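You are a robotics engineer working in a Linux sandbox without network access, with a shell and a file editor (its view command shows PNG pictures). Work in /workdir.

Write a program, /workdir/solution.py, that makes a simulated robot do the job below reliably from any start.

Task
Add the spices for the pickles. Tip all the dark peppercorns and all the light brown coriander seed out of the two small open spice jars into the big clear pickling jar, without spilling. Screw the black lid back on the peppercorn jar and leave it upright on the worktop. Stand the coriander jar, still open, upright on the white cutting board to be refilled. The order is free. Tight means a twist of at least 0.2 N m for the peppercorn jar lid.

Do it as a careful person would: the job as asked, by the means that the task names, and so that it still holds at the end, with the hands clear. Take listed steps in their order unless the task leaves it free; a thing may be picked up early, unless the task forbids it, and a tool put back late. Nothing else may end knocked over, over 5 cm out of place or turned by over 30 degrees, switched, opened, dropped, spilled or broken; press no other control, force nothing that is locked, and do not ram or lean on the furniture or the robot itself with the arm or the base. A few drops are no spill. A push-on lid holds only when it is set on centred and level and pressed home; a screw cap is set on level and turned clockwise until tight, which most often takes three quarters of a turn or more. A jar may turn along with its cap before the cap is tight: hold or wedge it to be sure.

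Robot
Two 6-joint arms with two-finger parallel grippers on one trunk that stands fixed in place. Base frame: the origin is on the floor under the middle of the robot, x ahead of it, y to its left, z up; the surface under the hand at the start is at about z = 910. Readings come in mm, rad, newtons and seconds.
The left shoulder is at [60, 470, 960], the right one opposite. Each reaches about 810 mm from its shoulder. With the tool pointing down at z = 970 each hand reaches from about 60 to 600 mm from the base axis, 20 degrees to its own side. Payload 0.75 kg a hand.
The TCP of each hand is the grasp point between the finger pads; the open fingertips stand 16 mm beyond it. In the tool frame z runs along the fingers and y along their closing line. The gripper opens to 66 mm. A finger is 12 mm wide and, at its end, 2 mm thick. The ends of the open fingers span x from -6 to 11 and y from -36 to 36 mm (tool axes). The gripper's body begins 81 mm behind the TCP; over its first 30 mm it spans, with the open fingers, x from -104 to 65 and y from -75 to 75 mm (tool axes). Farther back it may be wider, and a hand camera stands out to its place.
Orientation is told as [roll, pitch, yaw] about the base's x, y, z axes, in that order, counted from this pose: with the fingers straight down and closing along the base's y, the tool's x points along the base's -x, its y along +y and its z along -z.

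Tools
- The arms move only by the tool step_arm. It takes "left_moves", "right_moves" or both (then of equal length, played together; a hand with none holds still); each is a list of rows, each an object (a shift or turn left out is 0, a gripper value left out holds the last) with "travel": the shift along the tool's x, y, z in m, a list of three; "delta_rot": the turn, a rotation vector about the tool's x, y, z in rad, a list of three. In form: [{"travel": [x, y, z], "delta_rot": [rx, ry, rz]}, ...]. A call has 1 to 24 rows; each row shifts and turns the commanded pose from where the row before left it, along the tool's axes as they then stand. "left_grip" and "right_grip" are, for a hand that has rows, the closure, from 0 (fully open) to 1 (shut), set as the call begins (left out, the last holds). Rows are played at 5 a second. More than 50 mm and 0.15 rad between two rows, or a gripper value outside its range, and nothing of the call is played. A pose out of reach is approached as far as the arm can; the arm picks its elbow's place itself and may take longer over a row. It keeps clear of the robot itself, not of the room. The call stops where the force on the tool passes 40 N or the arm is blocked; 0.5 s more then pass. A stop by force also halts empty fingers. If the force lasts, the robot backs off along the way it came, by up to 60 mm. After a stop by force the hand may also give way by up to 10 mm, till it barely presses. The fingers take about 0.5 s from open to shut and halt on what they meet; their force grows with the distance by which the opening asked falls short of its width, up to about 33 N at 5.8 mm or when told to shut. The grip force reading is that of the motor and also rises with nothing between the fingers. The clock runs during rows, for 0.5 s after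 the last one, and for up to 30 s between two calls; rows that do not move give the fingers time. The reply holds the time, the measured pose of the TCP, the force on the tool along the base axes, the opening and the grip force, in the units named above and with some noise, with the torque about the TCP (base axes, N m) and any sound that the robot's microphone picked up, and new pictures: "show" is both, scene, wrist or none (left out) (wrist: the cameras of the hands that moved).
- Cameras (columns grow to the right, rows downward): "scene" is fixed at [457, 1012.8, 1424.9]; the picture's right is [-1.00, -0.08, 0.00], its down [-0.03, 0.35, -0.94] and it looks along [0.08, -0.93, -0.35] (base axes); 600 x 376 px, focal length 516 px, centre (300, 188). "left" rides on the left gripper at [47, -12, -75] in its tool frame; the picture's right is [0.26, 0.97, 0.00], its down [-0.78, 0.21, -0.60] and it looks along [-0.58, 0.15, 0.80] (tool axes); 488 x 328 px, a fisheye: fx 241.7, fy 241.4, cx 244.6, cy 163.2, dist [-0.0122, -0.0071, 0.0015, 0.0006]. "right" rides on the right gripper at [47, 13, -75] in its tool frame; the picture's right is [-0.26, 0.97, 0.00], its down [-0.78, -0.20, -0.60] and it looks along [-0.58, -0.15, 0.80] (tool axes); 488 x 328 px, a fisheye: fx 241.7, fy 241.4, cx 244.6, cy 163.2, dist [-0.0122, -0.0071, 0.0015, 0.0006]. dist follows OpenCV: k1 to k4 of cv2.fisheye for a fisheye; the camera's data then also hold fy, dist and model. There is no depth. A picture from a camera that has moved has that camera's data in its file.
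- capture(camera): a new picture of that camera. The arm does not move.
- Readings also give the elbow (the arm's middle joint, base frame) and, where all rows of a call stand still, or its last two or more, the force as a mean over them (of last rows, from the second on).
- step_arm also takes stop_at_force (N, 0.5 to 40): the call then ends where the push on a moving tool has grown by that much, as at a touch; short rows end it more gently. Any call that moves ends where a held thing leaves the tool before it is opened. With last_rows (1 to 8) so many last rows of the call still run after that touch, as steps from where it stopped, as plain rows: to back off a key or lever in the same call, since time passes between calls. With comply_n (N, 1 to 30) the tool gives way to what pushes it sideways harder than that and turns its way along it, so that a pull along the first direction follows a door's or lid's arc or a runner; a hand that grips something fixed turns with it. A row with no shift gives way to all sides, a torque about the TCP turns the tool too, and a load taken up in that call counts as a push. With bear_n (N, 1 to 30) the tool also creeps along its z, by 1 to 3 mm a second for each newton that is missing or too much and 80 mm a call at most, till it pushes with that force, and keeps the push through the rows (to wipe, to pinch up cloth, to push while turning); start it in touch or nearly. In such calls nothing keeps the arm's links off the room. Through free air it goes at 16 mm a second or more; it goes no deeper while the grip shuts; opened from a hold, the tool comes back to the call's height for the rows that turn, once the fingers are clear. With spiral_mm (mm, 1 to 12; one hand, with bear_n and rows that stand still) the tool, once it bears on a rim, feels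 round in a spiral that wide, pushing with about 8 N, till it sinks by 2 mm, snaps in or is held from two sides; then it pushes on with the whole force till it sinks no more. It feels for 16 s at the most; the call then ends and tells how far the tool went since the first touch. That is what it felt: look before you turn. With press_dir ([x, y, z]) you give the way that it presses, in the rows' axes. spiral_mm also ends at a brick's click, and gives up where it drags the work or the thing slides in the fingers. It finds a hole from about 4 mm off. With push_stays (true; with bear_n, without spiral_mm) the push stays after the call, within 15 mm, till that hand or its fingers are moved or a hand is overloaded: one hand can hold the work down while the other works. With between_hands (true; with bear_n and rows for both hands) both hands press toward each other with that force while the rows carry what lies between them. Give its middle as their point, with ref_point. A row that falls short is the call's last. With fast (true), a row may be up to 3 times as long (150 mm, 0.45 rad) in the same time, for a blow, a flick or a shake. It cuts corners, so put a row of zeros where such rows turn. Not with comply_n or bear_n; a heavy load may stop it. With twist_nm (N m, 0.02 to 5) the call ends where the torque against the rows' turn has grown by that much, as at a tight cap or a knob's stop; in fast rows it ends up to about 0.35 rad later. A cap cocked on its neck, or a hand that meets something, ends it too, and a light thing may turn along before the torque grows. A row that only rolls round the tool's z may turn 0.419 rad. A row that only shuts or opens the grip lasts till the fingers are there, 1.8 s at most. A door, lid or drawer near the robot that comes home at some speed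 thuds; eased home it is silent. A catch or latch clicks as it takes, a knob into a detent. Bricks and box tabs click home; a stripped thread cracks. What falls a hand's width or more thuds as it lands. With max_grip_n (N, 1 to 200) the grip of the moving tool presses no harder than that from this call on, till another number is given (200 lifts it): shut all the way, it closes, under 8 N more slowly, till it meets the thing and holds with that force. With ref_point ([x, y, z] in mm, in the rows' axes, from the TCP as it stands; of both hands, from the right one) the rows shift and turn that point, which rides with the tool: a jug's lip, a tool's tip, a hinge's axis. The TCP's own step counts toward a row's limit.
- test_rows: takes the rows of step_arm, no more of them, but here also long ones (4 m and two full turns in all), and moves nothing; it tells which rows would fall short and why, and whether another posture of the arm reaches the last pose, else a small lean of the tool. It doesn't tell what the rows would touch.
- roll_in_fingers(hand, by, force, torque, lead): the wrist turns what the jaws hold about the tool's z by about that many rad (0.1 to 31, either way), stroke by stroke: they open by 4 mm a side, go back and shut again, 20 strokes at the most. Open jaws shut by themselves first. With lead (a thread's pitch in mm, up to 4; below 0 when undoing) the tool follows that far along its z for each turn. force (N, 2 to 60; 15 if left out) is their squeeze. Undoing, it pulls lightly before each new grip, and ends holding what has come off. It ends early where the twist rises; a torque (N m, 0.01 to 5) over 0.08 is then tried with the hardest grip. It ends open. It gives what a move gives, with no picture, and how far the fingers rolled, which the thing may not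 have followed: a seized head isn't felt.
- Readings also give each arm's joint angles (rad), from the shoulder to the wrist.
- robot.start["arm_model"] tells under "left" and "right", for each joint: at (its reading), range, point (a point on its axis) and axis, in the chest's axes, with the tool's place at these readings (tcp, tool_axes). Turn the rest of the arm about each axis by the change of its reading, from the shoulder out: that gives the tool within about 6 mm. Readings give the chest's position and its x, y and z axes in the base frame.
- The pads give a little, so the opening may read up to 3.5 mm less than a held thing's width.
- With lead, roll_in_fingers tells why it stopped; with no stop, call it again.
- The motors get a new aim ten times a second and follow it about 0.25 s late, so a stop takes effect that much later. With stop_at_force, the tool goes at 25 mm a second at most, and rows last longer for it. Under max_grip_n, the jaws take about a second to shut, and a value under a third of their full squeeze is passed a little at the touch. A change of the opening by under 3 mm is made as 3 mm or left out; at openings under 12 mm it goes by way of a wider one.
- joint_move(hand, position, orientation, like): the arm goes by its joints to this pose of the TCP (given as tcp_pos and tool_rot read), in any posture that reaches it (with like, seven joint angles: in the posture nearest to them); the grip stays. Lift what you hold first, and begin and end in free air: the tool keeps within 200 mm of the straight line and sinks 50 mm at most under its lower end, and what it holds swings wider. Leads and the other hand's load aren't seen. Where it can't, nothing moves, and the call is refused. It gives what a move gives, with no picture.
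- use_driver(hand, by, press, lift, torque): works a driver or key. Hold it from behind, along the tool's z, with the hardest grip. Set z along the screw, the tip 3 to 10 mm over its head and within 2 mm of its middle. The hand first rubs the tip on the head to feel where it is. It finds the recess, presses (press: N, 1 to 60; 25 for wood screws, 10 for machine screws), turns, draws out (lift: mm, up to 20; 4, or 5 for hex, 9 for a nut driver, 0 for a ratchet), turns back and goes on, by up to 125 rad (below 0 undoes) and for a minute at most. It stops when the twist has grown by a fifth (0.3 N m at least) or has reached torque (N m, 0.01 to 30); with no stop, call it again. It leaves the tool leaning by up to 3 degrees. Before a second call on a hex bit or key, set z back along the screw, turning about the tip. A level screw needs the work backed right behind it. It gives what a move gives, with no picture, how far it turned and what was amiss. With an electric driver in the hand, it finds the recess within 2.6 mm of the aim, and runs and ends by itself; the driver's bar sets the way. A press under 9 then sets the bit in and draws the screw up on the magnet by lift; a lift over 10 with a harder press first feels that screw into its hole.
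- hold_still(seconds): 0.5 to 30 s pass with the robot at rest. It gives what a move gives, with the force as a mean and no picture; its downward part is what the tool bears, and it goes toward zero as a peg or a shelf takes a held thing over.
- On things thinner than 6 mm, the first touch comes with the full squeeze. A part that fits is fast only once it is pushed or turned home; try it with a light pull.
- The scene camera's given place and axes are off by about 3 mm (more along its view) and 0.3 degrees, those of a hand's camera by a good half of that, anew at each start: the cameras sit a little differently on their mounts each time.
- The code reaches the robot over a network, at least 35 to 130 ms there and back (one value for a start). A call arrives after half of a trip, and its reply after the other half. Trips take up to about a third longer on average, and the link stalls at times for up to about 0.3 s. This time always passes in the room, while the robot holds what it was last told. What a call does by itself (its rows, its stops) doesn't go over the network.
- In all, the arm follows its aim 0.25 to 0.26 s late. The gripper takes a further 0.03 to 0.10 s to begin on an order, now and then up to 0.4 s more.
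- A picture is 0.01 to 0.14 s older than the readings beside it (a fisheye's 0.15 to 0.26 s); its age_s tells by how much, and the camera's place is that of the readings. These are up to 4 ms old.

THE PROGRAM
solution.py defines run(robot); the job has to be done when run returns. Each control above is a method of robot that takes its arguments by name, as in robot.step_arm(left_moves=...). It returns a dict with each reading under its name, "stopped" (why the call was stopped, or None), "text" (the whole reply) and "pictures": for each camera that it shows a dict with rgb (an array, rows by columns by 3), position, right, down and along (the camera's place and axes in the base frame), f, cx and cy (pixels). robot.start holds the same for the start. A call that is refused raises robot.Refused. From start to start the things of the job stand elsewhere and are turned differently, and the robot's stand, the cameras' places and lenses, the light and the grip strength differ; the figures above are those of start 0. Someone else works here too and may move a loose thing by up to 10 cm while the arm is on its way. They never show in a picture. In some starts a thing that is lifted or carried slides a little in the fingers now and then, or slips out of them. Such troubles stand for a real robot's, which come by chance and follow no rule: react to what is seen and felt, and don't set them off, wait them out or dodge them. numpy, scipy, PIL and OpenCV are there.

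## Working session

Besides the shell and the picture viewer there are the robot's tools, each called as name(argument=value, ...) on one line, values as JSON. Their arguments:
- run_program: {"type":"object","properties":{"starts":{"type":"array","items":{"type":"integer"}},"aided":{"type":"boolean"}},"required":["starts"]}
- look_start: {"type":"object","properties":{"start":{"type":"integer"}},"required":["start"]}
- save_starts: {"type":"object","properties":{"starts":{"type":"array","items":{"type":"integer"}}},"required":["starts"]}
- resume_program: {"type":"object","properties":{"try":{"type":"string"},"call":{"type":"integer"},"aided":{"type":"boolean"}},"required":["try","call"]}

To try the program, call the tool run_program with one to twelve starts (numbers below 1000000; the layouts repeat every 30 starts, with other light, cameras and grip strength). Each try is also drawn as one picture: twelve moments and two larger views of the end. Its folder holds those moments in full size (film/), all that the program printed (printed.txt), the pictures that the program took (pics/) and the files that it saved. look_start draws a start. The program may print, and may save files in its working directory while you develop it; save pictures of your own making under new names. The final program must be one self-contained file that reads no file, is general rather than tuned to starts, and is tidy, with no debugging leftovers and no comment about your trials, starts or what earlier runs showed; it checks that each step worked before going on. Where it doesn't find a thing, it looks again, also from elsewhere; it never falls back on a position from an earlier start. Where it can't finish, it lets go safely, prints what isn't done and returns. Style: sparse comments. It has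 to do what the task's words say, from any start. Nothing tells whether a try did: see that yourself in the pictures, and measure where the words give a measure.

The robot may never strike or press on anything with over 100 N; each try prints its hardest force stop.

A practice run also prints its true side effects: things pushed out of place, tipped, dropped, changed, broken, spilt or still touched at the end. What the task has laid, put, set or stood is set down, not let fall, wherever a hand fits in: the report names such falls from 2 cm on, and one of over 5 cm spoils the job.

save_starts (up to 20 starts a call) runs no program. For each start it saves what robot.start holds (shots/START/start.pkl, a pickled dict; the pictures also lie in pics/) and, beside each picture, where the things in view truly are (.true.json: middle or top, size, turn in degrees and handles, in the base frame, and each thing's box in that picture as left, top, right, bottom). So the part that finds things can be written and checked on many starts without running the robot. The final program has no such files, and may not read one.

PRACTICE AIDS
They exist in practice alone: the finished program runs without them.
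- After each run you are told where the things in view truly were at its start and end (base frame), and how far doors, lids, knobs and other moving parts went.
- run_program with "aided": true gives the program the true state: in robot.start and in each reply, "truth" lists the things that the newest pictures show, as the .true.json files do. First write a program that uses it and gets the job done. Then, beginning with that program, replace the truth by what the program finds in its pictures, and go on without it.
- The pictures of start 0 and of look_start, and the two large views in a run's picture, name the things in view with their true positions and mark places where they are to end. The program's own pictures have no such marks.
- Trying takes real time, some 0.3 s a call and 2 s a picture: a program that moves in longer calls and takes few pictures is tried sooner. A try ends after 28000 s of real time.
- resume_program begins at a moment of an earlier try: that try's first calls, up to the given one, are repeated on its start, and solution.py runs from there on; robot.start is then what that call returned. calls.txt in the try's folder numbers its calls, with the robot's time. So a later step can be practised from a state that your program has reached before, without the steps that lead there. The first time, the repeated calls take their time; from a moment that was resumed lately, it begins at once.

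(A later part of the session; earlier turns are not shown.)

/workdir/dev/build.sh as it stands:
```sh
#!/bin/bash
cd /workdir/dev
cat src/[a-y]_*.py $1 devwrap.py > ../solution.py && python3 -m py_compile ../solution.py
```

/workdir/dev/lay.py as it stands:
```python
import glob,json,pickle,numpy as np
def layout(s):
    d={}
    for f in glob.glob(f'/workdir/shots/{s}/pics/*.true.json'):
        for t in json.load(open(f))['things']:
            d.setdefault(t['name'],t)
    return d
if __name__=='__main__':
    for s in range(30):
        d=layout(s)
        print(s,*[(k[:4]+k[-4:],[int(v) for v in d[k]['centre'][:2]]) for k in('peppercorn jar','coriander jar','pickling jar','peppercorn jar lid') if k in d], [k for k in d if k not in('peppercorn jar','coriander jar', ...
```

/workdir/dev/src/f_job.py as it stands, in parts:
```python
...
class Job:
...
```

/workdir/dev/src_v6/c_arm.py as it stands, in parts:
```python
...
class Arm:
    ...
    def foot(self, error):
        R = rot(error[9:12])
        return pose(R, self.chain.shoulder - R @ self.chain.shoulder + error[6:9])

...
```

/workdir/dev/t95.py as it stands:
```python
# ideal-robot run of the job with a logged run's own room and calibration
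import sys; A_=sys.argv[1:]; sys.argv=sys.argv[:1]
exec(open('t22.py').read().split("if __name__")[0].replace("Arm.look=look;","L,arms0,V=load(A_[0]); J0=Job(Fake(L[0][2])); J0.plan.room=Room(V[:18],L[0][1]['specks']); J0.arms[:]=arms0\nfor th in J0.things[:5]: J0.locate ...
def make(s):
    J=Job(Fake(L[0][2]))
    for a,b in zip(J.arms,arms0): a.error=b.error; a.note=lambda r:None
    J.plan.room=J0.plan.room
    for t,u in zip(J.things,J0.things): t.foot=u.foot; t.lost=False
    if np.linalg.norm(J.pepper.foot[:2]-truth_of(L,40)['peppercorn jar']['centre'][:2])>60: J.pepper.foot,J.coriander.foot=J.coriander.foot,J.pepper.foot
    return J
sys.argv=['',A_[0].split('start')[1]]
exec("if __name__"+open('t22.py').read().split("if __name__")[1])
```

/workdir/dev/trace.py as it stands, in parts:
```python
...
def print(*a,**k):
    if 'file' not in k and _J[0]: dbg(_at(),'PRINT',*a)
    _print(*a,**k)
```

```bash
cd /workdir/dev; export OMP_NUM_THREADS=1; (python3 t22.py $(seq 0 14) > /tmp/a.txt 2>&1 &  python3 t22.py $(seq 15 29) > /tmp/b.txt 2>&1; wait); cat /tmp/a.txt /tmp/b.txt | cut -c1-220
```

```text
0 cpu28 t278 r:cor20/m30 ->(656,-416) l:pep20/m30 ->(312,120) l:bla118/m24 ->(376,216) r:pep5/m30 l:bla90/m22 l-stroke19
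1 cpu6 t292 r:cor20/m30 ->(600,-464) l:pep20/m30 ->(312,248) l:bla118/m19 ->(424,200) r:pep5/m27 l:bla90/m26 l-stroke19
2 cpu24 t277 r:cor20/m30 ->(656,-416) l:pep20/m30 ->(312,104) l:bla104/m25 ->(360,184) r:pep5/m30 l:bla90/m25 l-stroke19
3 cpu5 t292 r:cor20/m30 ->(632,-472) l:pep20/m30 ->(408,200) l:bla118/m21 ->(504,216) r:pep5/m21 l:bla90/m27 l-stroke19
4 cpu3 t285 r:cor20/m30 ->(704,-416) l:pep20/m30 ->(376,232) l:bla90/m15 ->(488,184) r:pep5/m19 l:bla90/m19 l-stroke19
5 cpu18 t259 r:cor20/m30 ->(696,-368) l:pep20/m30 ->(376,152) r:pep5/m2 l:bla90/m17 l-stroke14
6 cpu8 t283 r:cor20/m30 ->(696,-568) r:pep20/m30 ->(408,168) l:bla118/m-6 ->(504,168) r:pep5/m30 l:bla90/m20 l-stroke19
7 cpu25 t286 r:cor20/m30 ->(656,-416) l:pep20/m30 ->(312,120) l:bla118/m30 ->(376,200) r:pep5/m30 l:bla90/m25 l-stroke19
8 cpu21 t281 r:cor20/m30 ->(592,-368) l:pep20/m30 ->(264,264) l:bla118/m22 ->(392,232) r:pep5/m22 l:bla90/m25 l-stroke19
9 cpu31 t284 r:cor20/m30 ->(600,-416) l:pep20/m30 ->(280,280) l:bla104/m15 ->(392,232) r:pep5/m16 l:bla90/m28 l-stroke19
10 cpu4 t360 r:cor20/m30 ->(360,-8) l:cor20/m20 ->(360,-8) r:cor34/m22 ->(680,-472) l:pep20/m30 ->(392,216) l:bla118/m17 ->(488,248) r:pep5/m25 l:bla90/m25 l-stroke19
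11 cpu5 t290 r:cor20/m30 ->(600,-464) l:pep20/m30 ->(344,200) l:bla118/m19 ->(456,152) r:pep5/m30 l:bla90/m23 l-stroke19
12 cpu29 t279 r:cor20/m30 ->(656,-416) l:pep20/m30 ->(312,120) l:bla118/m29 ->(376,216) r:pep5/m30 l:bla90/m30 l-stroke19
13 cpu6 t292 r:cor20/m30 ->(600,-464) l:pep20/m30 ->(344,200) l:bla118/m24 ->(440,200) r:pep5/m30 l:bla90/m23 l-stroke19
14 cpu24 t334 l:cor20/m17 ->(312,40) r:cor34/m21 ->(656,-416) l:pep20/m30 ->(312,40) l:bla118/m18 ->(328,168) r:pep5/m30 l:bla90/m20 l-stroke19
15 cpu6 t288 r:cor20/m30 ->(600,-464) l:pep20/m30 ->(344,200) l:bla118/m29 ->(456,184) r:pep5/m30 l:bla90/m29 l-stroke19
16 cpu29 t278 r:cor20/m30 ->(640,-368) l:pep20/m30 ->(312,168) l:bla104/m23 ->(376,248) r:pep5/m30 l:bla90/m27 l-stroke14
17 cpu3 t278 r:cor20/m30 ->(656,-416) l:pep20/m30 ->(328,232) l:bla118/m21 ->(440,184) r:pep5/m30 l:bla90/m28 l-stroke19
18 cpu30 t286 r:cor20/m30 ->(680,-472) l:pep20/m30 ->(376,232) l:bla118/m18 ->(520,216) r:pep5/m18 l:bla90/m27 l-stroke19
19 cpu35 t276 r:cor20/m30 ->(640,-368) l:pep20/m30 ->(312,168) l:bla118/m30 ->(376,248) r:pep5/m30 l:bla90/m22 l-stroke12
20 cpu5 t280 r:cor20/m30 ->(600,-464) l:pep20/m30 ->(344,200) l:bla118/m30 ->(456,120) r:pep5/m30 l:bla90/m24 l-stroke19
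21 cpu5 t292 r:cor20/m30 ->(600,-464) l:pep20/m30 ->(360,200) l:bla118/m25 ->(472,136) r:pep5/m27 l:bla90/m22 l-stroke19
22 cpu33 t293 r:cor20/m30 ->(600,-464) l:pep20/m30 ->(280,264) l:bla118/m18 ->(408,216) r:pep5/m23 l:bla90/m25 l-stroke19
23 cpu29 t364 r:cor20/m-1 ->(312,-56) l:cor27/m20 ->(312,-56) r:cor20/m30 ->(640,-368) l:pep20/m30 ->(312,104) l:bla118/m27 ->(344,248) r:pep5/m30 l:bla90/m24 l-stroke19
24 cpu5 t286 r:cor20/m30 ->(600,-464) l:pep20/m30 ->(344,200) l:bla118/m25 ->(440,200) r:pep5/m30 l:bla90/m24 l-stroke19
25 cpu5 t286 r:cor20/m30 ->(632,-472) l:pep20/m30 ->(328,232) l:bla104/m18 ->(440,216) r:pep5/m27 l:bla90/m23 l-stroke19
26 cpu11 t299 r:cor20/m30 ->(592,-568) l:pep20/m30 ->(344,168) l:bla118/m22 ->(440,200) r:pep5/m30 l:bla90/m30 l-stroke19
27 cpu3 t286 r:cor20/m13 ->(680,-472) l:pep20/m30 ->(392,200) l:bla90/m18 ->(504,168) r:pep5/m29 l:bla90/m18 l-stroke19
28 cpu26 t301 l:cor20/m14 ->(312,-56) r:cor20/m30 ->(640,-368) l:pep20/m30 ->(312,104) r:pep5/m9 l:bla90/m9 l-stroke19
29 cpu6 t290 r:cor20/m30 ->(600,-464) l:pep20/m30 ->(344,200) l:bla104/m20 ->(440,200) r:pep5/m30 l:bla90/m22 l-stroke19
```

```bash
cd /workdir/dev; export OMP_NUM_THREADS=1; ls ../runs | grep -E '^0(28|29|3[0-2])' | timeout 560 xargs -P2 -n1 python3 t95.py 2>&1 | cut -c1-220 > /tmp/c.txt; wc -l /tmp/c.txt; grep -E '!!|Trouble|Error' /tmp/c.txt | head -20; awk '{print $1%30, $NF}' /tmp/c.txt | sort -n | tr '\n' ';'
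```

```text
39 /tmp/c.txt
0 l-stroke19;0 l-stroke19;1 l-stroke19;1 l-stroke19;2 l-stroke19;3 l-stroke19;3 l-stroke19;4 l-stroke19;4 l-stroke19;5 l-stroke19;5 l-stroke19;6 l-stroke19;6 l-stroke19;7 l-stroke19;8 l-stroke19;8 l-stroke19;9 l-stroke19;10 l-stroke19;10 l-stroke19;11 l-stroke19;12 l-stroke19;13 l-stroke19;13 l-stroke19;15 l-stroke19;15 l-stroke19;16 l-stroke13;19 l-stroke14;20 l-stroke19;23 l-stroke19;23 l-stroke19;23 l-stroke19;23 l-stroke19;23 l-stroke19;25 l-stroke19;26 l-stroke19;27 l-stroke19;27 l-stroke19;28 l-stroke19;28 l-stroke19;
```

```bash
cd /workdir/dev; python3 - <<'E'
from lay import layout
for s in range(30):
    d=layout(s); print(s,[ (n[:3],[int(x) for x in d[n]['centre'][:2]]) for n in('pickling jar','peppercorn jar','coriander jar','peppercorn jar lid') if n in d])
E
cat > mode_swap.py <<'E'


_site=Job.site
def _s(s,turner,*a): 
    if turner.name=='left' and s.big.foot[0]<500: return None,0.0
    return _site(s,turner,*a)
Job.site=_s
E
```

```text
0 [('pic', [494, 95]), ('pep', [492, 271]), ('cor', [398, -175]), ('pep', [380, 170])]
1 [('pic', [408, 15]), ('pep', [438, 269]), ('cor', [374, -153]), ('pep', [330, 120])]
2 [('pic', [504, 76]), ('pep', [428, 315]), ('cor', [366, -132]), ('pep', [380, 170])]
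3 [('pic', [472, 14]), ('pep', [410, 227]), ('cor', [465, -210]), ('pep', [380, 120])]
4 [('pic', [516, 13]), ('pep', [490, 182]), ('cor', [437, -204]), ('pep', [430, 170])]
5 [('pic', [519, 62]), ('pep', [500, 226]), ('cor', [487, -173]), ('pep', [430, 220])]
6 [('pic', [550, -64]), ('pep', [445, 140]), ('cor', [540, -268])]
7 [('pic', [468, 33]), ('pep', [464, 227]), ('cor', [441, -121]), ('pep', [380, 170])]
8 [('pic', [420, 54]), ('pep', [435, 218]), ('cor', [377, -95]), ('pep', [330, 220])]
9 [('pic', [409, 40]), ('pep', [430, 229]), ('cor', [427, -159]), ('pep', [330, 170])]
10 [('pic', [558, 56]), ('pep', [547, 301]), ('cor', [452, -210]), ('pep', [430, 120])]
11 [('pic', [417, -16]), ('pep', [399, 165]), ('cor', [402, -236]), ('pep', [330, 120])]
12 [('pic', [489, 76]), ('pep', [402, 313]), ('cor', [437, -161]), ('pep', [380, 170])]
13 [('pic', [454, 17]), ('pep', [465, 179]), ('cor', [350, -199]), ('pep', [330, 120])]
14 [('pic', [489, 118]), ('pep', [387, 239]), ('cor', [476, -170]), ('pep', [380, 170])]
15 [('pic', [448, -10]), ('pep', [391, 227]), ('cor', [387, -139]), ('pep', [330, 120])]
16 [('pic', [463, 87]), ('pep', [426, 324]), ('cor', [391, -109]), ('pep', [380, 220])]
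17 [('pic', [460, 0]), ('pep', [385, 232]), ('cor', [407, -206]), ('pep', [380, 170])]
18 [('pic', [530, 38]), ('pep', [532, 250]), ('cor', [429, -213]), ('pep', [430, 120])]
19 [('pic', [466, 102]), ('pep', [432, 358]), ('cor', [372, -87]), ('pep', [380, 220])]
20 [('pic', [417, -51]), ('pep', [456, 150]), ('cor', [454, -298]), ('pep', [330, 120])]
21 [('pic', [410, -21]), ('pep', [456, 298]), ('cor', [298, -269]), ('pep', [330, 120])]
22 [('pic', [428, 49]), ('pep', [326, 235]), ('cor', [377, -149]), ('pep', [330, 120])]
23 [('pic', [500, 172]), ('pep', [377, 297]), ('cor', [517, 58]), ('pep', [380, 220])]
24 [('pic', [459, 18]), ('pep', [396, 214]), ('cor', [386, -124]), ('pep', [330, 120])]
25 [('pic', [505, 40]), ('pep', [434, 288]), ('cor', [415, -228]), ('pep', [380, 120])]
26 [('pic', [451, -8]), ('pep', [316, 126]), ('cor', [378, -310])]
27 [('pic', [509, -50]), ('pep', [482, 268]), ('cor', [559, -202]), ('pep', [430, 120])]
28 [('pic', [502, 119]), ('pep', [414, 299]), ('cor', [488, -35]), ('pep', [380, 220])]
29 [('pic', [464, -2]), ('pep', [393, 258]), ('cor', [396, -229]), ('pep', [330, 120])]
```

```bash
cd /workdir/dev; ./build.sh "trace.py mode_swap.py"
```

```text
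(no output)
```

run_program(starts=[259,256,240,254,263,248,245,250,268,246,258,242], aided=true)

```text
start 259: the program ran to its end; ended at 562 s after 307 calls; force stops 0; side effects: none; picture: runs/033_start259/film.png
truly, at the start (base frame, mm): peppercorn jar middle [432.0, 358.0, 956.0], turned -71.0 degrees; pickling jar middle [466.0, 102.0, 1005.0], turned -163.0 degrees; coriander jar middle [372.0, -87.0, 956.0], turned 1.0 degrees; peppercorn jar lid middle [380.0, 220.0, 917.0], turned -90.0 degrees; jar lid middle [650.0, 440.0, 916.0], turned -90.0 degrees; top drawer middle [509.0, 528.0, 784.0], slid to 0.0 (shut 0.0, open 475.0); pickling cucumber middle [610.0, -237.0, 934.0], turned -132.0 degrees
truly, at the end (base frame, mm): peppercorn jar middle [316.0, -75.0, 956.0], turned -115.0 degrees; pickling jar middle [466.0, 102.0, 1005.0], turned -163.0 degrees; coriander jar middle [650.0, -363.0, 966.0], turned -31.0 degrees; cutting board top [699.0, -260.0, 920.0], turned -90.0 degrees; jar lid middle [650.0, 440.0, 916.0], turned -90.0 degrees; peppercorn jar lid middle [316.0, -75.0, 999.0], turned 179.0 degrees
truly, parts that move: top drawer slides from 0 (shut) to 475 (open) mm: 0 at the start, 0 to 0 on the way, 0 at the end; kitchen scale tare button slides from 0 (shut) to 2 (open) mm: -0 at the start, -0 to -0 on the way, -0 at the end; browning dial turns from 0 (shut) to 250 (open) degrees: 0 at the start, 0 to 0 on the way, 0 at the end; second drawer slides from 0 (shut) to 475 (open) mm: 0 at the start, 0 to 0 on the way, 0 at the end
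All done.

start 256: the program ran to its end; ended at 605 s after 324 calls; force stops 0; side effects: none; picture: runs/033_start256/film.png
truly, at the start (base frame, mm): peppercorn jar middle [426.0, 324.0, 956.0], turned 52.0 degrees; pickling jar middle [463.0, 87.0, 1005.0], turned 96.0 degrees; coriander jar middle [391.0, -109.0, 956.0], turned -179.0 degrees; peppercorn jar lid middle [380.0, 220.0, 917.0], turned -90.0 degrees; jar lid middle [650.0, 440.0, 916.0], turned -90.0 degrees; top drawer middle [509.0, 528.0, 784.0], slid to 0.0 (shut 0.0, open 475.0); pickling cucumber middle [610.0, -237.0, 934.0], turned -132.0 degrees
truly, at the end (base frame, mm): peppercorn jar middle [333.0, -103.0, 956.0], turned 15.0 degrees; pickling jar middle [463.0, 87.0, 1005.0], turned 96.0 degrees; coriander jar middle [647.0, -360.0, 966.0], turned 161.0 degrees; cutting board top [699.0, -260.0, 920.0], turned -90.0 degrees; peppercorn jar lid middle [333.0, -103.0, 999.0], turned -162.0 degrees; jar lid middle [650.0, 440.0, 916.0], turned -90.0 degrees
truly, parts that move: top drawer slides from 0 (shut) to 475 (open) mm: 0 at the start, 0 to 0 on the way, 0 at the end; kitchen scale tare button slides from 0 (shut) to 2 (open) mm: -0 at the start, -0 to -0 on the way, -0 at the end; browning dial turns from 0 (shut) to 250 (open) degrees: 0 at the start, 0 to 0 on the way, 0 at the end; second drawer slides from 0 (shut) to 475 (open) mm: 0 at the start, 0 to 0 on the way, 0 at the end
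All done.

start 240: the program ran to its end; ended at 534 s after 301 calls; force stops 0; side effects: none; picture: runs/033_start240/film.png
truly, at the start (base frame, mm): peppercorn jar middle [492.0, 271.0, 956.0], turned 98.0 degrees; pickling jar middle [494.0, 95.0, 1005.0], turned -160.0 degrees; coriander jar middle [398.0, -175.0, 956.0], turned -99.0 degrees; peppercorn jar lid middle [380.0, 170.0, 917.0], turned -90.0 degrees; pickling cucumber middle [610.0, -287.0, 934.0], turned -132.0 degrees; top drawer middle [509.0, 478.0, 784.0], slid to 0.0 (shut 0.0, open 475.0); jar lid middle [650.0, 390.0, 916.0], turned -90.0 degrees
truly, at the end (base frame, mm): peppercorn jar middle [339.0, -138.0, 956.0], turned 65.0 degrees; pickling jar middle [494.0, 95.0, 1005.0], turned -160.0 degrees; coriander jar middle [629.0, -421.0, 966.0], turned -108.0 degrees; cutting board top [699.0, -310.0, 920.0], turned -90.0 degrees; peppercorn jar lid middle [339.0, -138.0, 999.0], turned 131.0 degrees; jar lid middle [650.0, 390.0, 916.0], turned -90.0 degrees; pickling cucumber middle [610.0, -287.0, 934.0], turned -132.0 degrees
truly, parts that move: top drawer slides from 0 (shut) to 475 (open) mm: 0 at the start, 0 to 0 on the way, 0 at the end; kitchen scale tare button slides from 0 (shut) to 2 (open) mm: -0 at the start, -0 to -0 on the way, -0 at the end; wall cupboard light button slides from 0 (shut) to 2 (open) mm: -0 at the start, -0 to -0 on the way, -0 at the end; browning dial turns from 0 (shut) to 250 (open) degrees: 0 at the start, 0 to 0 on the way, 0 at the end
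All done.

start 254: the program ran to its end; ended at 1035 s after 526 calls; force stops 0; side effects: none; picture: runs/033_start254/film.png
truly, at the start (base frame, mm): peppercorn jar middle [387.0, 239.0, 956.0], turned 91.0 degrees; pickling jar middle [489.0, 118.0, 1005.0], turned 104.0 degrees; coriander jar middle [476.0, -170.0, 956.0], turned -111.0 degrees; cutting board top [699.0, -310.0, 920.0], turned -90.0 degrees; peppercorn jar lid middle [380.0, 170.0, 917.0], turned -90.0 degrees; pickling cucumber middle [610.0, -287.0, 934.0], turned -132.0 degrees; top drawer middle [509.0, 478.0, 784.0], slid to 0.0 (shut 0.0, open 475.0); jar lid middle [650.0, 390.0, 916.0], turned -90.0 degrees
truly, at the end (base frame, mm): peppercorn jar middle [454.0, -173.0, 956.0], turned 90.0 degrees; pickling jar middle [489.0, 118.0, 1005.0], turned 104.0 degrees; coriander jar middle [632.0, -418.0, 966.0], turned 29.0 degrees; cutting board top [699.0, -310.0, 920.0], turned -90.0 degrees; peppercorn jar lid middle [454.0, -173.0, 999.0], turned 30.0 degrees; pickling cucumber middle [610.0, -287.0, 934.0], turned -132.0 degrees; jar lid middle [650.0, 390.0, 916.0], turned -90.0 degrees
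truly, parts that move: top drawer slides from 0 (shut) to 475 (open) mm: 0 at the start, 0 to 0 on the way, 0 at the end; kitchen scale tare button slides from 0 (shut) to 2 (open) mm: -0 at the start, -0 to -0 on the way, -0 at the end; browning dial turns from 0 (shut) to 250 (open) degrees: 0 at the start, 0 to 0 on the way, 0 at the end; second drawer slides from 0 (shut) to 475 (open) mm: 0 at the start, 0 to 0 on the way, 0 at the end
Trouble: the coriander jar has been moved
Trouble: the coriander jar has slipped out of the fingers
Trouble: stopped in row 24 (right hand): the held thing left the tool; the commanded pose is now the measured one
Trouble: the coriander jar has fallen over
Trouble: the lid is not seen on the jar
Trouble: the lid is not seen on the jar
Trouble: the lid is not seen on the jar
All done.

start 263: the program ran to its end; ended at 818 s after 413 calls; force stops 0; side effects: none; picture: runs/033_start263/film.png
truly, at the start (base frame, mm): peppercorn jar middle [377.0, 297.0, 956.0], turned 136.0 degrees; pickling jar middle [500.0, 172.0, 1005.0], turned 78.0 degrees; coriander jar middle [517.0, 58.0, 956.0], turned -84.0 degrees; cutting board top [699.0, -260.0, 920.0], turned -90.0 degrees; peppercorn jar lid middle [380.0, 220.0, 917.0], turned -90.0 degrees; jar lid middle [650.0, 440.0, 916.0], turned -90.0 degrees; top drawer middle [509.0, 528.0, 784.0], slid to 0.0 (shut 0.0, open 475.0); pickling cucumber middle [610.0, -237.0, 934.0], turned -132.0 degrees
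truly, at the end (base frame, mm): peppercorn jar middle [323.0, 154.0, 956.0], turned 98.0 degrees; pickling jar middle [500.0, 172.0, 1005.0], turned 78.0 degrees; coriander jar middle [646.0, -361.0, 966.0], turned -73.0 degrees; cutting board top [699.0, -260.0, 920.0], turned -90.0 degrees; peppercorn jar lid middle [323.0, 154.0, 999.0], turned 46.0 degrees; jar lid middle [650.0, 440.0, 916.0], turned -90.0 degrees; pickling cucumber middle [610.0, -237.0, 934.0], turned -132.0 degrees
truly, parts that move: top drawer slides from 0 (shut) to 475 (open) mm: 0 at the start, 0 to 0 on the way, 0 at the end; kitchen scale tare button slides from 0 (shut) to 2 (open) mm: -0 at the start, -0 to -0 on the way, -0 at the end; second drawer slides from 0 (shut) to 475 (open) mm: 0 at the start, 0 to 0 on the way, 0 at the end
Trouble: stopped in row 7 (right hand): the held thing left the tool; the commanded pose is now the measured one
Trouble: the coriander jar has fallen over
Trouble: stopped in row 4 (right hand): the held thing left the tool; the commanded pose is now the measured one
Trouble: the coriander jar has fallen over
All done.

start 248: the program ran to its end; ended at 595 s after 317 calls; force stops 0; side effects: none; picture: runs/033_start248/film.png
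truly, at the start (base frame, mm): peppercorn jar middle [435.0, 218.0, 956.0], turned -70.0 degrees; pickling jar middle [420.0, 54.0, 1005.0], turned -177.0 degrees; coriander jar middle [377.0, -95.0, 956.0], turned 158.0 degrees; peppercorn jar lid middle [330.0, 220.0, 917.0], turned -90.0 degrees; jar lid middle [600.0, 440.0, 916.0], turned -90.0 degrees; kitchen scale tare button middle [574.0, 665.0, 929.0], slid to -0.0 (shut 0.0, open 2.0); pickling cucumber middle [560.0, -237.0, 934.0], turned -132.0 degrees
truly, at the end (base frame, mm): peppercorn jar middle [295.0, -89.0, 956.0], turned -63.0 degrees; pickling jar middle [420.0, 54.0, 1005.0], turned -177.0 degrees; coriander jar middle [592.0, -359.0, 966.0], turned 132.0 degrees; cutting board top [649.0, -260.0, 920.0], turned -90.0 degrees; jar lid middle [600.0, 440.0, 916.0], turned -90.0 degrees; peppercorn jar lid middle [295.0, -89.0, 999.0], turned -109.0 degrees; pickling cucumber middle [560.0, -237.0, 934.0], turned -132.0 degrees
truly, parts that move: kitchen scale tare button slides from 0 (shut) to 2 (open) mm: -0 at the start, -0 to -0 on the way, -0 at the end; wall cupboard light button slides from 0 (shut) to 2 (open) mm: -0 at the start, -0 to -0 on the way, -0 at the end; top drawer slides from 0 (shut) to 475 (open) mm: 0 at the start, 0 to 0 on the way, 0 at the end; left pantry cupboard door turns from 0 (shut) to 108 (open) degrees: 0 at the start, 0 to 0 on the way, 0 at the end
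All done.

start 245: the program ran to its end; ended at 463 s after 246 calls; force stops 0; side effects: none; picture: runs/033_start245/film.png
truly, at the start (base frame, mm): peppercorn jar middle [500.0, 226.0, 956.0], turned 37.0 degrees; pickling jar middle [519.0, 62.0, 1005.0], turned 91.0 degrees; coriander jar middle [487.0, -173.0, 956.0], turned 34.0 degrees; cutting board top [749.0, -260.0, 920.0], turned -90.0 degrees; peppercorn jar lid middle [430.0, 220.0, 917.0], turned -90.0 degrees
truly, at the end (base frame, mm): peppercorn jar middle [361.0, 149.0, 956.0], turned 20.0 degrees; pickling jar middle [519.0, 62.0, 1005.0], turned 91.0 degrees; coriander jar middle [695.0, -357.0, 966.0], turned 18.0 degrees; cutting board top [749.0, -260.0, 920.0], turned -90.0 degrees; peppercorn jar lid middle [361.0, 149.0, 999.0], turned -134.0 degrees
truly, parts that move: top drawer slides from 0 (shut) to 475 (open) mm: 0 at the start, 0 to 0 on the way, 0 at the end; second drawer slides from 0 (shut) to 475 (open) mm: 0 at the start, 0 to 0 on the way, 0 at the end; kitchen scale tare button slides from 0 (shut) to 2 (open) mm: -0 at the start, -0 to -0 on the way, -0 at the end
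All done.

start 250: the program ran to its end; ended at 642 s after 345 calls; force stops 0; side effects: none; picture: runs/033_start250/film.png
truly, at the start (base frame, mm): peppercorn jar middle [547.0, 301.0, 956.0], turned -65.0 degrees; pickling jar middle [558.0, 56.0, 1005.0], turned -86.0 degrees; coriander jar middle [452.0, -210.0, 956.0], turned 138.0 degrees; cutting board top [749.0, -360.0, 920.0], turned -90.0 degrees; peppercorn jar lid middle [430.0, 120.0, 917.0], turned -90.0 degrees; pickling cucumber middle [660.0, -337.0, 934.0], turned -132.0 degrees
truly, at the end (base frame, mm): peppercorn jar middle [356.0, 71.0, 956.0], turned -107.0 degrees; pickling jar middle [558.0, 56.0, 1005.0], turned -85.0 degrees; coriander jar middle [704.0, -467.0, 966.0], turned 134.0 degrees; cutting board top [749.0, -360.0, 920.0], turned -90.0 degrees; peppercorn jar lid middle [356.0, 71.0, 999.0], turned -28.0 degrees; pickling cucumber middle [660.0, -337.0, 934.0], turned -132.0 degrees
truly, parts that move: browning dial turns from 0 (shut) to 250 (open) degrees: 0 at the start, 0 to 0 on the way, 0 at the end; cancel button slides from 0 (shut) to 2 (open) mm: -0 at the start, -0 to -0 on the way, -0 at the end; kitchen scale tare button slides from 0 (shut) to 2 (open) mm: -0 at the start, -0 to -0 on the way, -0 at the end; top drawer slides from 0 (shut) to 475 (open) mm: 0 at the start, 0 to 0 on the way, 0 at the end
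All done.

start 268: the program ran to its end; ended at 571 s after 278 calls; force stops 0; side effects: none; picture: runs/033_start268/film.png
truly, at the start (base frame, mm): peppercorn jar middle [414.0, 299.0, 956.0], turned -157.0 degrees; pickling jar middle [502.0, 119.0, 1005.0], turned -176.0 degrees; coriander jar middle [488.0, -35.0, 956.0], turned 64.0 degrees; cutting board top [699.0, -260.0, 920.0], turned -90.0 degrees; peppercorn jar lid middle [380.0, 220.0, 917.0], turned -90.0 degrees; jar lid middle [650.0, 440.0, 916.0], turned -90.0 degrees; top drawer middle [509.0, 528.0, 784.0], slid to 0.0 (shut 0.0, open 475.0); pickling cucumber middle [610.0, -237.0, 934.0], turned -132.0 degrees
truly, at the end (base frame, mm): peppercorn jar middle [312.0, 105.0, 956.0], turned -113.0 degrees; pickling jar middle [502.0, 119.0, 1005.0], turned -176.0 degrees; coriander jar middle [647.0, -363.0, 966.0], turned -21.0 degrees; cutting board top [699.0, -260.0, 920.0], turned -90.0 degrees; peppercorn jar lid middle [312.0, 105.0, 999.0], turned -70.0 degrees; jar lid middle [650.0, 440.0, 916.0], turned -90.0 degrees; top drawer middle [509.0, 528.0, 784.0], slid to 0.0 (shut 0.0, open 475.0); pickling cucumber middle [610.0, -237.0, 934.0], turned -132.0 degrees
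truly, parts that move: top drawer slides from 0 (shut) to 475 (open) mm: 0 at the start, 0 to 0 on the way, 0 at the end; kitchen scale tare button slides from 0 (shut) to 2 (open) mm: -0 at the start, -0 to -0 on the way, -0 at the end; left pantry cupboard door turns from 0 (shut) to 108 (open) degrees: 0 at the start, 0 to 0 on the way, 0 at the end; second drawer slides from 0 (shut) to 475 (open) mm: 0 at the start, 0 to 0 on the way, 0 at the end
All done.

start 246: the program ran to its end; ended at 502 s after 267 calls; force stops 0; side effects: none; picture: runs/033_start246/film.png
truly, at the start (base frame, mm): peppercorn jar middle [445.0, 140.0, 956.0], turned -60.0 degrees; pickling jar middle [550.0, -64.0, 1005.0], turned -169.0 degrees; coriander jar middle [540.0, -268.0, 956.0], turned -39.0 degrees; cutting board top [749.0, -460.0, 920.0], turned -90.0 degrees; coriander jar lid middle [405.0, -180.0, 917.0], turned -90.0 degrees; pickling cucumber middle [636.0, -339.0, 935.0], turned -112.0 degrees; pickling cucumber middle [660.0, -437.0, 934.0], turned -132.0 degrees; pickling cucumber middle [667.0, -355.0, 934.0], turned -113.0 degrees
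truly, at the end (base frame, mm): peppercorn jar middle [411.0, 173.0, 956.0], turned -58.0 degrees; pickling jar middle [550.0, -64.0, 1005.0], turned -169.0 degrees; coriander jar middle [719.0, -564.0, 966.0], turned -6.0 degrees; cutting board top [749.0, -460.0, 920.0], turned -90.0 degrees; peppercorn jar lid middle [411.0, 173.0, 999.0], turned 41.0 degrees; coriander jar lid middle [405.0, -180.0, 917.0], turned -90.0 degrees; pickling cucumber middle [636.0, -339.0, 935.0], turned -112.0 degrees; pickling cucumber middle [660.0, -437.0, 934.0], turned -132.0 degrees; pickling cucumber middle [667.0, -355.0, 934.0], turned -113.0 degrees
truly, parts that move: kitchen scale tare button slides from 0 (shut) to 2 (open) mm: -0 at the start, -0 to -0 on the way, -0 at the end; cancel button slides from 0 (shut) to 2 (open) mm: -0 at the start, -0 to -0 on the way, -0 at the end; browning dial turns from 0 (shut) to 250 (open) degrees: 0 at the start, 0 to 0 on the way, 0 at the end; second drawer slides from 0 (shut) to 475 (open) mm: 0 at the start, 0 to 0 on the way, 0 at the end; top drawer slides from 0 (shut) to 475 (open) mm: 0 at the start, 0 to 0 on the way, 0 at the end
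All done.

start 258: the program ran to its end; ended at 543 s after 285 calls; force stops 0; side effects: none; picture: runs/033_start258/film.png
truly, at the start (base frame, mm): peppercorn jar middle [532.0, 250.0, 956.0], turned 163.0 degrees; pickling jar middle [530.0, 38.0, 1005.0], turned -1.0 degrees; coriander jar middle [429.0, -213.0, 956.0], turned -76.0 degrees; cutting board top [749.0, -360.0, 920.0], turned -90.0 degrees; peppercorn jar lid middle [430.0, 120.0, 917.0], turned -90.0 degrees; pickling cucumber middle [660.0, -337.0, 934.0], turned -132.0 degrees
truly, at the end (base frame, mm): peppercorn jar middle [356.0, 231.0, 956.0], turned 122.0 degrees; pickling jar middle [530.0, 38.0, 1005.0], turned -1.0 degrees; coriander jar middle [708.0, -467.0, 966.0], turned -86.0 degrees; cutting board top [749.0, -360.0, 920.0], turned -90.0 degrees; peppercorn jar lid middle [356.0, 231.0, 999.0], turned -154.0 degrees; pickling cucumber middle [660.0, -337.0, 934.0], turned -132.0 degrees
truly, parts that move: kitchen scale tare button slides from 0 (shut) to 2 (open) mm: -0 at the start, -0 to -0 on the way, -0 at the end; browning dial turns from 0 (shut) to 250 (open) degrees: 0 at the start, 0 to 0 on the way, 0 at the end; cancel button slides from 0 (shut) to 2 (open) mm: -0 at the start, -0 to -0 on the way, -0 at the end; top drawer slides from 0 (shut) to 475 (open) mm: 0 at the start, 0 to 0 on the way, 0 at the end; second drawer slides from 0 (shut) to 475 (open) mm: 0 at the start, 0 to 0 on the way, 0 at the end
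All done.

start 242: the program ran to its end; ended at 504 s after 266 calls; force stops 0; side effects: none; picture: runs/033_start242/film.png
truly, at the start (base frame, mm): peppercorn jar middle [428.0, 315.0, 956.0], turned 157.0 degrees; pickling jar middle [504.0, 76.0, 1005.0], turned 25.0 degrees; coriander jar middle [366.0, -132.0, 956.0], turned -22.0 degrees; cutting board top [699.0, -310.0, 920.0], turned -90.0 degrees; peppercorn jar lid middle [380.0, 170.0, 917.0], turned -90.0 degrees; pickling cucumber middle [610.0, -287.0, 934.0], turned -132.0 degrees; top drawer middle [509.0, 478.0, 784.0], slid to 0.0 (shut 0.0, open 475.0); jar lid middle [650.0, 390.0, 916.0], turned -90.0 degrees
truly, at the end (base frame, mm): peppercorn jar middle [314.0, 41.0, 956.0], turned 149.0 degrees; pickling jar middle [504.0, 76.0, 1005.0], turned 25.0 degrees; coriander jar middle [635.0, -417.0, 966.0], turned -63.0 degrees; cutting board top [699.0, -310.0, 920.0], turned -90.0 degrees; pickling cucumber middle [610.0, -287.0, 934.0], turned -132.0 degrees; jar lid middle [650.0, 390.0, 916.0], turned -90.0 degrees
truly, parts that move: top drawer slides from 0 (shut) to 475 (open) mm: 0 at the start, 0 to 0 on the way, 0 at the end; kitchen scale tare button slides from 0 (shut) to 2 (open) mm: -0 at the start, -0 to -0 on the way, -0 at the end; browning dial turns from 0 (shut) to 250 (open) degrees: 0 at the start, 0 to 0 on the way, 0 at the end
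All done.
```

```bash
cd /workdir/dev; cat capsum.py | head -30; for r in ../runs/033*; do python3 capsum.py $(basename $r); done 2>&1 | cut -c1-230; grep -v settled ../runs/033_start254/dbg.txt | cut -c1-170 | awk '/> cap/{f=1} f' | head -120
```

```text
import pickle,sys,re,numpy as np
for run in sys.argv[1:]:
    L=pickle.load(open(f'/workdir/runs/{run}/log.pkl','rb')); D=open(f'/workdir/runs/{run}/dbg.txt').read().split('\n')
    ev=[(int(l.split()[0]),l) for l in D if re.search('> (seat|screw|release|park)|search neck|PRINT',l)]
    def tr(i):
        T={t['name']:t for t in L[i][2].get('truth',[]) or []}; return T.get('peppercorn jar'),T.get('peppercorn jar lid')
    print('==',run)
    for n,(c,l) in enumerate(ev):
        e=ev[n+1][0] if n+1<len(ev) else len(L)-1
        if 'neck' in l:
            s=l.split()[6]; h=[x for x in D if '> seat' in x][0].split()[4]
            looks=[i for i in range(c+1,e+1) if 'show' in L[i][1]][:3]; o=[]
            for i in looks:
                j,d=tr(i)
                o.append('(%d,%d,z%d,t%d)'%(*(np.array(d['centre'])-j['centre'])[:2],d['centre'][2],d['tilt']) if j and d else '?')
            print(' ',c,'neck',s,*o,'spiral' if any('spiral_mm' in L[i][1] for i in range(c,e+1)) else '')
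        if 'screw' in l:
            h=l.split()[4]; g='right' if h=='left' else 'left'; out=''; first=True
            for i in range(c+1,e+1):
                k,r=L[i][1:]
                if k.get(h+'_grip')==0:
                    j,d=tr(i); out+=' |open hw%.0f %s\n   '%(r[g+'_gripper_width'],'rel%d z%d t%d jt%d'%((d['yaw']-j['yaw'])%360,d['centre'][2],d['tilt'],j['tilt']) if j and d else '')
                elif h+'_moves' in k and r[h+'_gripper_width']<50 and h+'_grip' not in k: out+=' %d'%(100*r[h+'_ft_torque'][2])
            print(' ',c,out.rstrip(),'END w %.1f f %.0f hw %.1f hf %.0f'%tuple(L[e][2][a+b] for a in(h,g) for b in('_gripper_width','_finger_force')))
        if 'PRINT' in l: print(' ',l[:90])
== 033_start240
  221  -1 5 10 4 8 4 8 1 3 6 3 |open hw46 rel254 z1001 t0 jt0
    13 16 14 17 10 13 8 12 10 11 7 7 9 5 9 4 7 2 6 3 6 22 22 22 32 33 |open hw46 rel76 z999 t0 jt0
    47 49 52 |open hw46 rel70 z999 t1 jt1
    50 46 69 |open hw46 rel66 z999 t0 jt0 END w 65.9 f 0 hw 45.9 hf 33
  301 534s PRINT All done.
== 033_start242
  196  8 5 7 7 7 8 4 6 6 2 6 |open hw47 rel299 z1001 t1 jt1
    5 7 4 7 11 4 9 8 7 9 7 9 9 8 10 7 7 7 3 11 16 25 28 30 34 37 |open hw47 rel120 z1001 t1 jt1
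    41 41 43 |open hw47 rel115 z999 t1 jt1 END w 66.0 f 0 hw 46.8 hf 32
  266 504s PRINT All done.
== 033_start245
  166  8 10 3 0 7 7 8 3 6 7 7 |open hw45 rel33 z1001 t0 jt0
    4 6 10 5 8 5 8 9 8 8 6 5 6 4 12 5 5 6 9 11 14 22 28 31 33 38 |open hw45 rel215 z999 t0 jt0
    36 40 42 |open hw45 rel210 z999 t0 jt0
    40 44 54 |open hw45 rel206 z999 t0 jt0 END w 66.0 f 0 hw 45.2 hf 32
  246 463s PRINT All done.
== 033_start246
  194  12 13 5 5 12 8 9 8 8 10 10 |open hw46 rel282 z1001 t1 jt1
    15 11 10 10 14 11 14 13 11 12 17 15 12 16 7 2 7 6 10 7 12 26 28 25 38 41 |open hw46 rel104 z999 t1 jt1
    44 48 47 |open hw46 rel98 z999 t1 jt1 END w 66.0 f 0 hw 45.8 hf 33
  267 502s PRINT All done.
== 033_start248
  228  3 2 0 3 -2 -1 3 2 3 5 5 |open hw47 rel221 z1002 t0 jt0
    6 12 7 8 9 9 8 5 4 9 4 10 5 7 6 5 7 10 8 8 8 10 7 |open hw47 rel42 z1000 t0 jt0
    11 10 8 7 8 7 7 9 14 27 27 34 40 40 |open hw47 rel320 z999 t0 jt0
    40 47 41 |open hw47 rel315 z999 t0 jt0 END w 65.6 f 0 hw 46.7 hf 22
  317 595s PRINT All done.
== 033_start250
  262  12 8 10 3 8 8 5 5 4 9 4 |open hw46 rel264 z1001 t1 jt1
    9 4 8 1 6 4 8 13 4 6 6 8 5 6 3 10 7 9 7 8 14 20 33 |open hw46 rel87 z1000 t0 jt0
    35 45 44 |open hw46 rel81 z999 t0 jt0
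    26 39 44 45 |open hw45 rel79 z999 t0 jt0 END w 66.0 f 0 hw 45.1 hf 30
  345 642s PRINT All done.
== 033_start254
  103 246s PRINT Trouble: the coriander jar has been moved
  122 279s PRINT Trouble: the coriander jar has slipped out of the fingers
  153 342s PRINT Trouble: stopped in row 24 (right hand): the held thing left the tool; the 
  164 362s PRINT Trouble: the coriander jar has fallen over
  346  13 12 7 11 10 12 8 9 9 1 11 |open hw47 rel127 z1001 t0 jt0
    5 4 5 5 5 6 4 4 6 9 8 1 5 10 14 7 4 7 10 10 18 24 28 35 35 43 |open hw47 rel309 z1002 t1 jt1 END w 66.0 f 0 hw 46.9 hf 31
  398 774s PRINT Trouble: the lid is not seen on the jar
  428  END w 66.0 f 0 hw 46.9 hf 31
  430 844s PRINT Trouble: the lid is not seen on the jar
  461  END w 66.0 f 0 hw 47.1 hf 31
  463 917s PRINT Trouble: the lid is not seen on the jar
  490  40 42 37 41 60 87 |open hw47 rel299 z999 t0 jt0
    61 81 107 |open hw46 rel300 z999 t0 jt0 END w 66.0 f 0 hw 46.1 hf 29
  526 1035s PRINT All done.
== 033_start256
  240  6 5 7 10 7 6 12 11 11 10 7 |open hw46 rel9 z1001 t0 jt0
    9 11 9 10 10 9 10 6 10 5 9 7 10 5 10 11 8 9 8 12 10 25 26 32 32 35 |open hw45 rel191 z999 t0 jt0
    41 44 38 |open hw45 rel187 z999 t0 jt0
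    43 45 44 |open hw45 rel183 z999 t0 jt0 END w 66.0 f 0 hw 45.0 hf 28
  324 605s PRINT All done.
== 033_start258
  192  13 15 15 14 15 9 11 13 7 4 6 |open hw46 rel351 z1002 t1 jt1
    8 4 9 6 11 10 8 9 11 13 5 11 7 5 6 9 8 10 12 7 9 8 6 |open hw46 rel173 z1000 t0 jt0
    5 9 8 6 9 6 8 9 14 28 32 33 36 43 41 |open hw46 rel89 z999 t0 jt0
    46 44 47 |open hw46 rel84 z999 t0 jt0 END w 66.1 f 0 hw 45.8 hf 25
  285 542s PRINT All done.
== 033_start259
  227  11 7 9 8 8 8 11 8 8 4 7 |open hw46 rel121 z1001 t0 jt0
    7 7 11 9 10 8 11 6 9 11 11 4 7 6 7 7 8 7 5 8 9 19 34 |open hw46 rel304 z1001 t0 jt0
    37 40 42 |open hw46 rel299 z999 t1 jt1
    41 46 40 |open hw46 rel294 z999 t1 jt1 END w 66.0 f 0 hw 45.8 hf 30
  307 562s PRINT All done.
== 033_start263
  127 287s PRINT Trouble: stopped in row 7 (right hand): the held thing left the tool; the c
  138 311s PRINT Trouble: the coriander jar has fallen over
  155 359s PRINT Trouble: stopped in row 4 (right hand): the held thing left the tool; the c
  166 380s PRINT Trouble: the coriander jar has fallen over
  320  -1 8 10 1 6 7 6 4 4 6 5 |open hw46 rel213 z1002 t0 jt0
    6 9 4 12 5 4 8 7 9 11 5 7 8 15 9 3 7 9 3 9 10 7 7 |open hw46 rel35 z1000 t0 jt0
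    14 7 3 10 8 11 7 13 11 25 33 36 35 41 |open hw46 rel313 z999 t0 jt0
    45 42 40 |open hw46 rel308 z999 t0 jt0 END w 66.0 f 0 hw 45.8 hf 33
  413 818s PRINT All done.
== 033_start268
  195  8 5 9 5 5 11 5 7 7 2 6 |open hw46 rel231 z1001 t0 jt0
    7 7 8 10 2 12 8 9 8 6 6 3 9 7 6 6 8 6 8 12 12 23 26 31 33 36 |open hw46 rel53 z999 t1 jt1
    40 44 43 |open hw46 rel48 z999 t0 jt0
    46 49 44 |open hw46 rel43 z999 t0 jt0 END w 66.0 f 0 hw 46.0 hf 21
  278 571s PRINT All done.
251 540s > cap
251 540s > put left [ 456. -168.  910.]
254 559s    refit peppercorn jar 0.18 foot [3.8 0.  1.4] 0.0 err [4.9 9.3 0.1] tilt 2/1 w 45.6
261 568s    glance peppercorn jar [-1.8 -2.4  0. ] err [4.2 9.6]
261 568s > take left black lid 
261 568s > park right
261 568s > inspect left black lid
264 575s    search black lid 1 12 0.58 [385.3 177.  910. ]  err [5.3 7. ] 
267 582s    pin lid 0.80 [-0.5  0.6  2.5] err [2.7 8.3] z 917 t 0
267 582s    glance black lid [-2.6  1.3  2.5] err [2.7 8.3]
270 586s    pin lid 0.83 [0.2 1.1 5. ] err [3.7 9. ] z 917 t 0
270 586s    glance black lid [-1.6  2.   5. ] err [3.7 9. ]
272 588s > put left [ 376. -104.  910.]
276 602s    pin lid 0.58 [ 1.2 -1.5  1. ] err [5.5 7.8] z 947 t 1
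276 602s    refit black lid 0.27 foot [ 2.1  0.  -0.1] 0.0 err [4.9 7.5 5.5] tilt 1/1 w 39.4
284 613s    pin lid 0.74 [0.3 1.5 2. ] err [5.2 8.5] z 917 t 0
284 613s    glance black lid [ 0.2 -0.5  2. ] err [5.2 8.5]
284 613s > take right black lid 
284 613s > park left
286 622s > inspect right black lid
288 626s    search black lid 1 12 0.57 [ 375.6 -103.3  910. ]  err [4.6 9.7] 
288 626s > inspect right peppercorn jar
290 629s    search peppercorn jar 1 12 0.32 [ 456.4 -170.9  910. ]  err [6.4 9.1] 
293 634s    pin lid 0.73 [ 1.  -0.2 -1. ] err [4.8 7.6] z 917 t 0
293 634s    glance black lid [ 0.2 -2.1 -1. ] err [4.8 7.6]
300 642s    pin lid 0.81 [ 0.4 -0.4  0. ] err [4.2 7.4] z 917 t 0
300 642s    glance black lid [-0.4 -2.3  0. ] err [4.2 7.4]
302 645s > put right [ 376. -280.  910.]
304 651s    pin lid 0.77 [-0.3  0.2  0. ] err [5.  7.5] z 958 t 0
304 651s    refit black lid 0.31 foot [0.2 0.  0. ] 0.0 err [ 5.1  7.1 -0.1] tilt 0/0 w 38.6
310 659s    glance black lid REFUSED
310 659s > inspect right black lid
312 662s    search black lid 1 12 0.57 [ 372.4 -270.   910. ]  err [5.4 8. ] 
312 662s > take left peppercorn jar 
312 662s > park right
313 665s > inspect left peppercorn jar
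315 671s    search peppercorn jar 1 12 0.33 [ 452.5 -168.2  910. ]  err [ 2.5 11.8] 
318 678s    glance peppercorn jar [0. 0. 0.] err [ 2.5 11.8]
321 682s    glance peppercorn jar [-0.4 -0.9  0. ] err [ 2.1 10.9]
323 684s > take right black lid 
323 684s > inspect right black lid
325 688s    search black lid 1 12 0.55 [ 372.8 -269.6  910. ]  err [5.8 8.4] 
328 692s    pin lid 0.63 [-0.9 -0.9  0.5] err [4.9 7.5] z 917 t 0
328 692s    glance black lid [-0.9 -0.9  0.5] err [4.9 7.5]
333 698s    pin lid 0.78 [-0.4  0.3  0.5] err [4.1 7.3] z 917 t 0
333 698s    glance black lid [-1.7 -1.1  0.5] err [4.1 7.3]
335 701s > seat right left 2.226338415524076
338 707s    pin lid 0.31 [ 0.7  0.3 -1. ] err [5.5 8.7] z 1057 t 1
338 707s    refit black lid 0.16 foot [0.2 0.  1. ] 0.0 err [ 4.9  8.3 -0.2] tilt 0/1 w 38.6
338 707s    pin ring 0.71 [ 2.  -2.5  0. ] err [5.2 8. ] z 957 t 1
346 720s    FEEL right 3 stopped in row 4 (right hand): it sank and bears again, or is held from two sides; the com [] F [2.9, 1.8, 3.6] Mz 0.15 -0.01 tcp [ 455.3 -170.8 
346 720s > screw right left 
361 736s    pin top 0.39 [-1.7  1.8  0. ] err [3.  9.6] z 1001 t 0
398 774s    pin top 0.31 [-2.9  3.3  0. ] err [3.1 9.9] z 1000 t 1
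398 774s PRINT Trouble: the lid is not seen on the jar
400 776s > release right
400 776s > park right
401 781s > release left
403 784s > park left
405 793s > inspect right capped jar
411 807s    search peppercorn jar 3 112 0.28 [ 456.6 -168.1  910. ]  err [4.6 9.9] 
411 807s    search capped jar 3 112 0.39 [ 457.  -168.8  910. ]  err [5.  9.2] 
411 807s > cap
411 807s > take left capped jar 
411 807s > park right
412 812s > inspect left capped jar
415 819s    search capped jar 1 12 0.43 [ 455.8 -167.1  910. ]  err [ 3.8 10.9] 
419 828s    glance capped jar [0. 0. 0.] err [ 3.8 10.9]
426 836s    glance capped jar [-0.7 -1.9  0. ] err [3.1 9. ]
428 838s > screw right left 
430 844s    pin top 0.31 [0.6 2.6 0. ] err [ 2.9 11. ] z 999 t 0
430 844s PRINT Trouble: the lid is not seen on the jar
432 847s > release right
432 847s > park right
433 852s > release left
435 855s > park left
437 864s > inspect right capped jar
443 878s    search peppercorn jar 3 113 0.29 [ 457.8 -167.7  910. ]  err [4.8 9.3] 
443 878s    search capped jar 3 113 0.40 [ 457.8 -167.9  910. ]  err [4.8 9.1] 
443 878s > cap
443 878s > take left capped jar 
443 878s > park right
444 883s > inspect left capped jar
446 889s    search capped jar 1 12 0.39 [ 456.2 -164.7  910. ]  err [ 3.2 12.3] 
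453 901s    glance capped jar [-0.4 -0.9  0. ] err [ 2.7 11.4]
459 908s    glance capped jar [-0.7 -1.9  0. ] err [ 2.5 10.4]
461 911s > screw right left 
463 917s    pin top 0.32 [0.9 0.4 0. ] err [2.3 9.8] z 999 t 0
463 917s PRINT Trouble: the lid is not seen on the jar
465 919s > release right
465 919s > park right
466 924s > release left
468 928s > park left
470 937s > inspect right capped jar
476 950s    search peppercorn jar 3 113 0.29 [ 458.6 -166.7  910. ]  err [4.6 9.3] 
476 950s    search capped jar 3 113 0.39 [ 458.6 -167.3  910. ]  err [4.6 8.7] 
476 950s > cap
476 950s > take left capped jar 
476 950s > park right
477 956s > inspect left capped jar
479 961s    search capped jar 1 12 0.39 [ 458.9 -167.5  910. ]  err [4.9 8.5] 
483 970s    glance capped jar [0.4 0.9 0. ] err [5.4 9.4]
488 976s    glance capped jar [0. 0. 0.] err [4.9 8.5]
490 978s > screw right left 
492 984s    pin top 0.39 [-0.8  1.8  0. ] err [3.3 9.6] z 999 t 0
509 1004s    pin top 0.65 [-0.3 -2.2  0. ] err [2.2 9.1] z 999 t 0
517 1013s > park right
520 1021s > inspect left capped jar
523 1028s    search capped jar 1 12 0.39 [ 457.7 -161.2  910. ]  err [ 3.7 11.8] 
525 1030s > release right
525 1030s > park right
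525 1030s > release left
525 1030s > park left
526 1035s PRINT All done.
```

```bash
cd /workdir/dev; export OMP_NUM_THREADS=1; cat t83.py; python3 t83.py 033_start254 361 398 430 463 492 509; grep -h "pin top" ../runs/0{28,29,30,31,32,33}*/dbg.txt | awk '{print $5}' | sort -n | awk '{a[NR]=$1} END{for(i=1;i<=16;i++) printf a[i]" "; print "... median",a[int(NR/2)],NR}'
```

```text
exec(open('lib.py').read())
L,arms,V=load(sys.argv[1]); ims=[]
for k in sys.argv[2:]:
    v=[v for v in V if v.call==int(k)][0]; im=(255*(v.rgb/255.)**0.75).astype(np.uint8)[...,::-1].copy(); cv2.putText(im,k,(5,20),0,.6,(0,255,0),2); ims.append(im)
while len(ims)%3: ims.append(0*ims[0])
cv2.imwrite('/workdir/pics/s.png',np.vstack([np.hstack(ims[i:i+3]) for i in range(0,len(ims),3)]))
0.31 0.31 0.32 0.33 0.34 0.39 0.39 0.40 0.42 0.45 0.47 0.48 0.48 0.49 0.50 0.51 ... median 0.74 198
```

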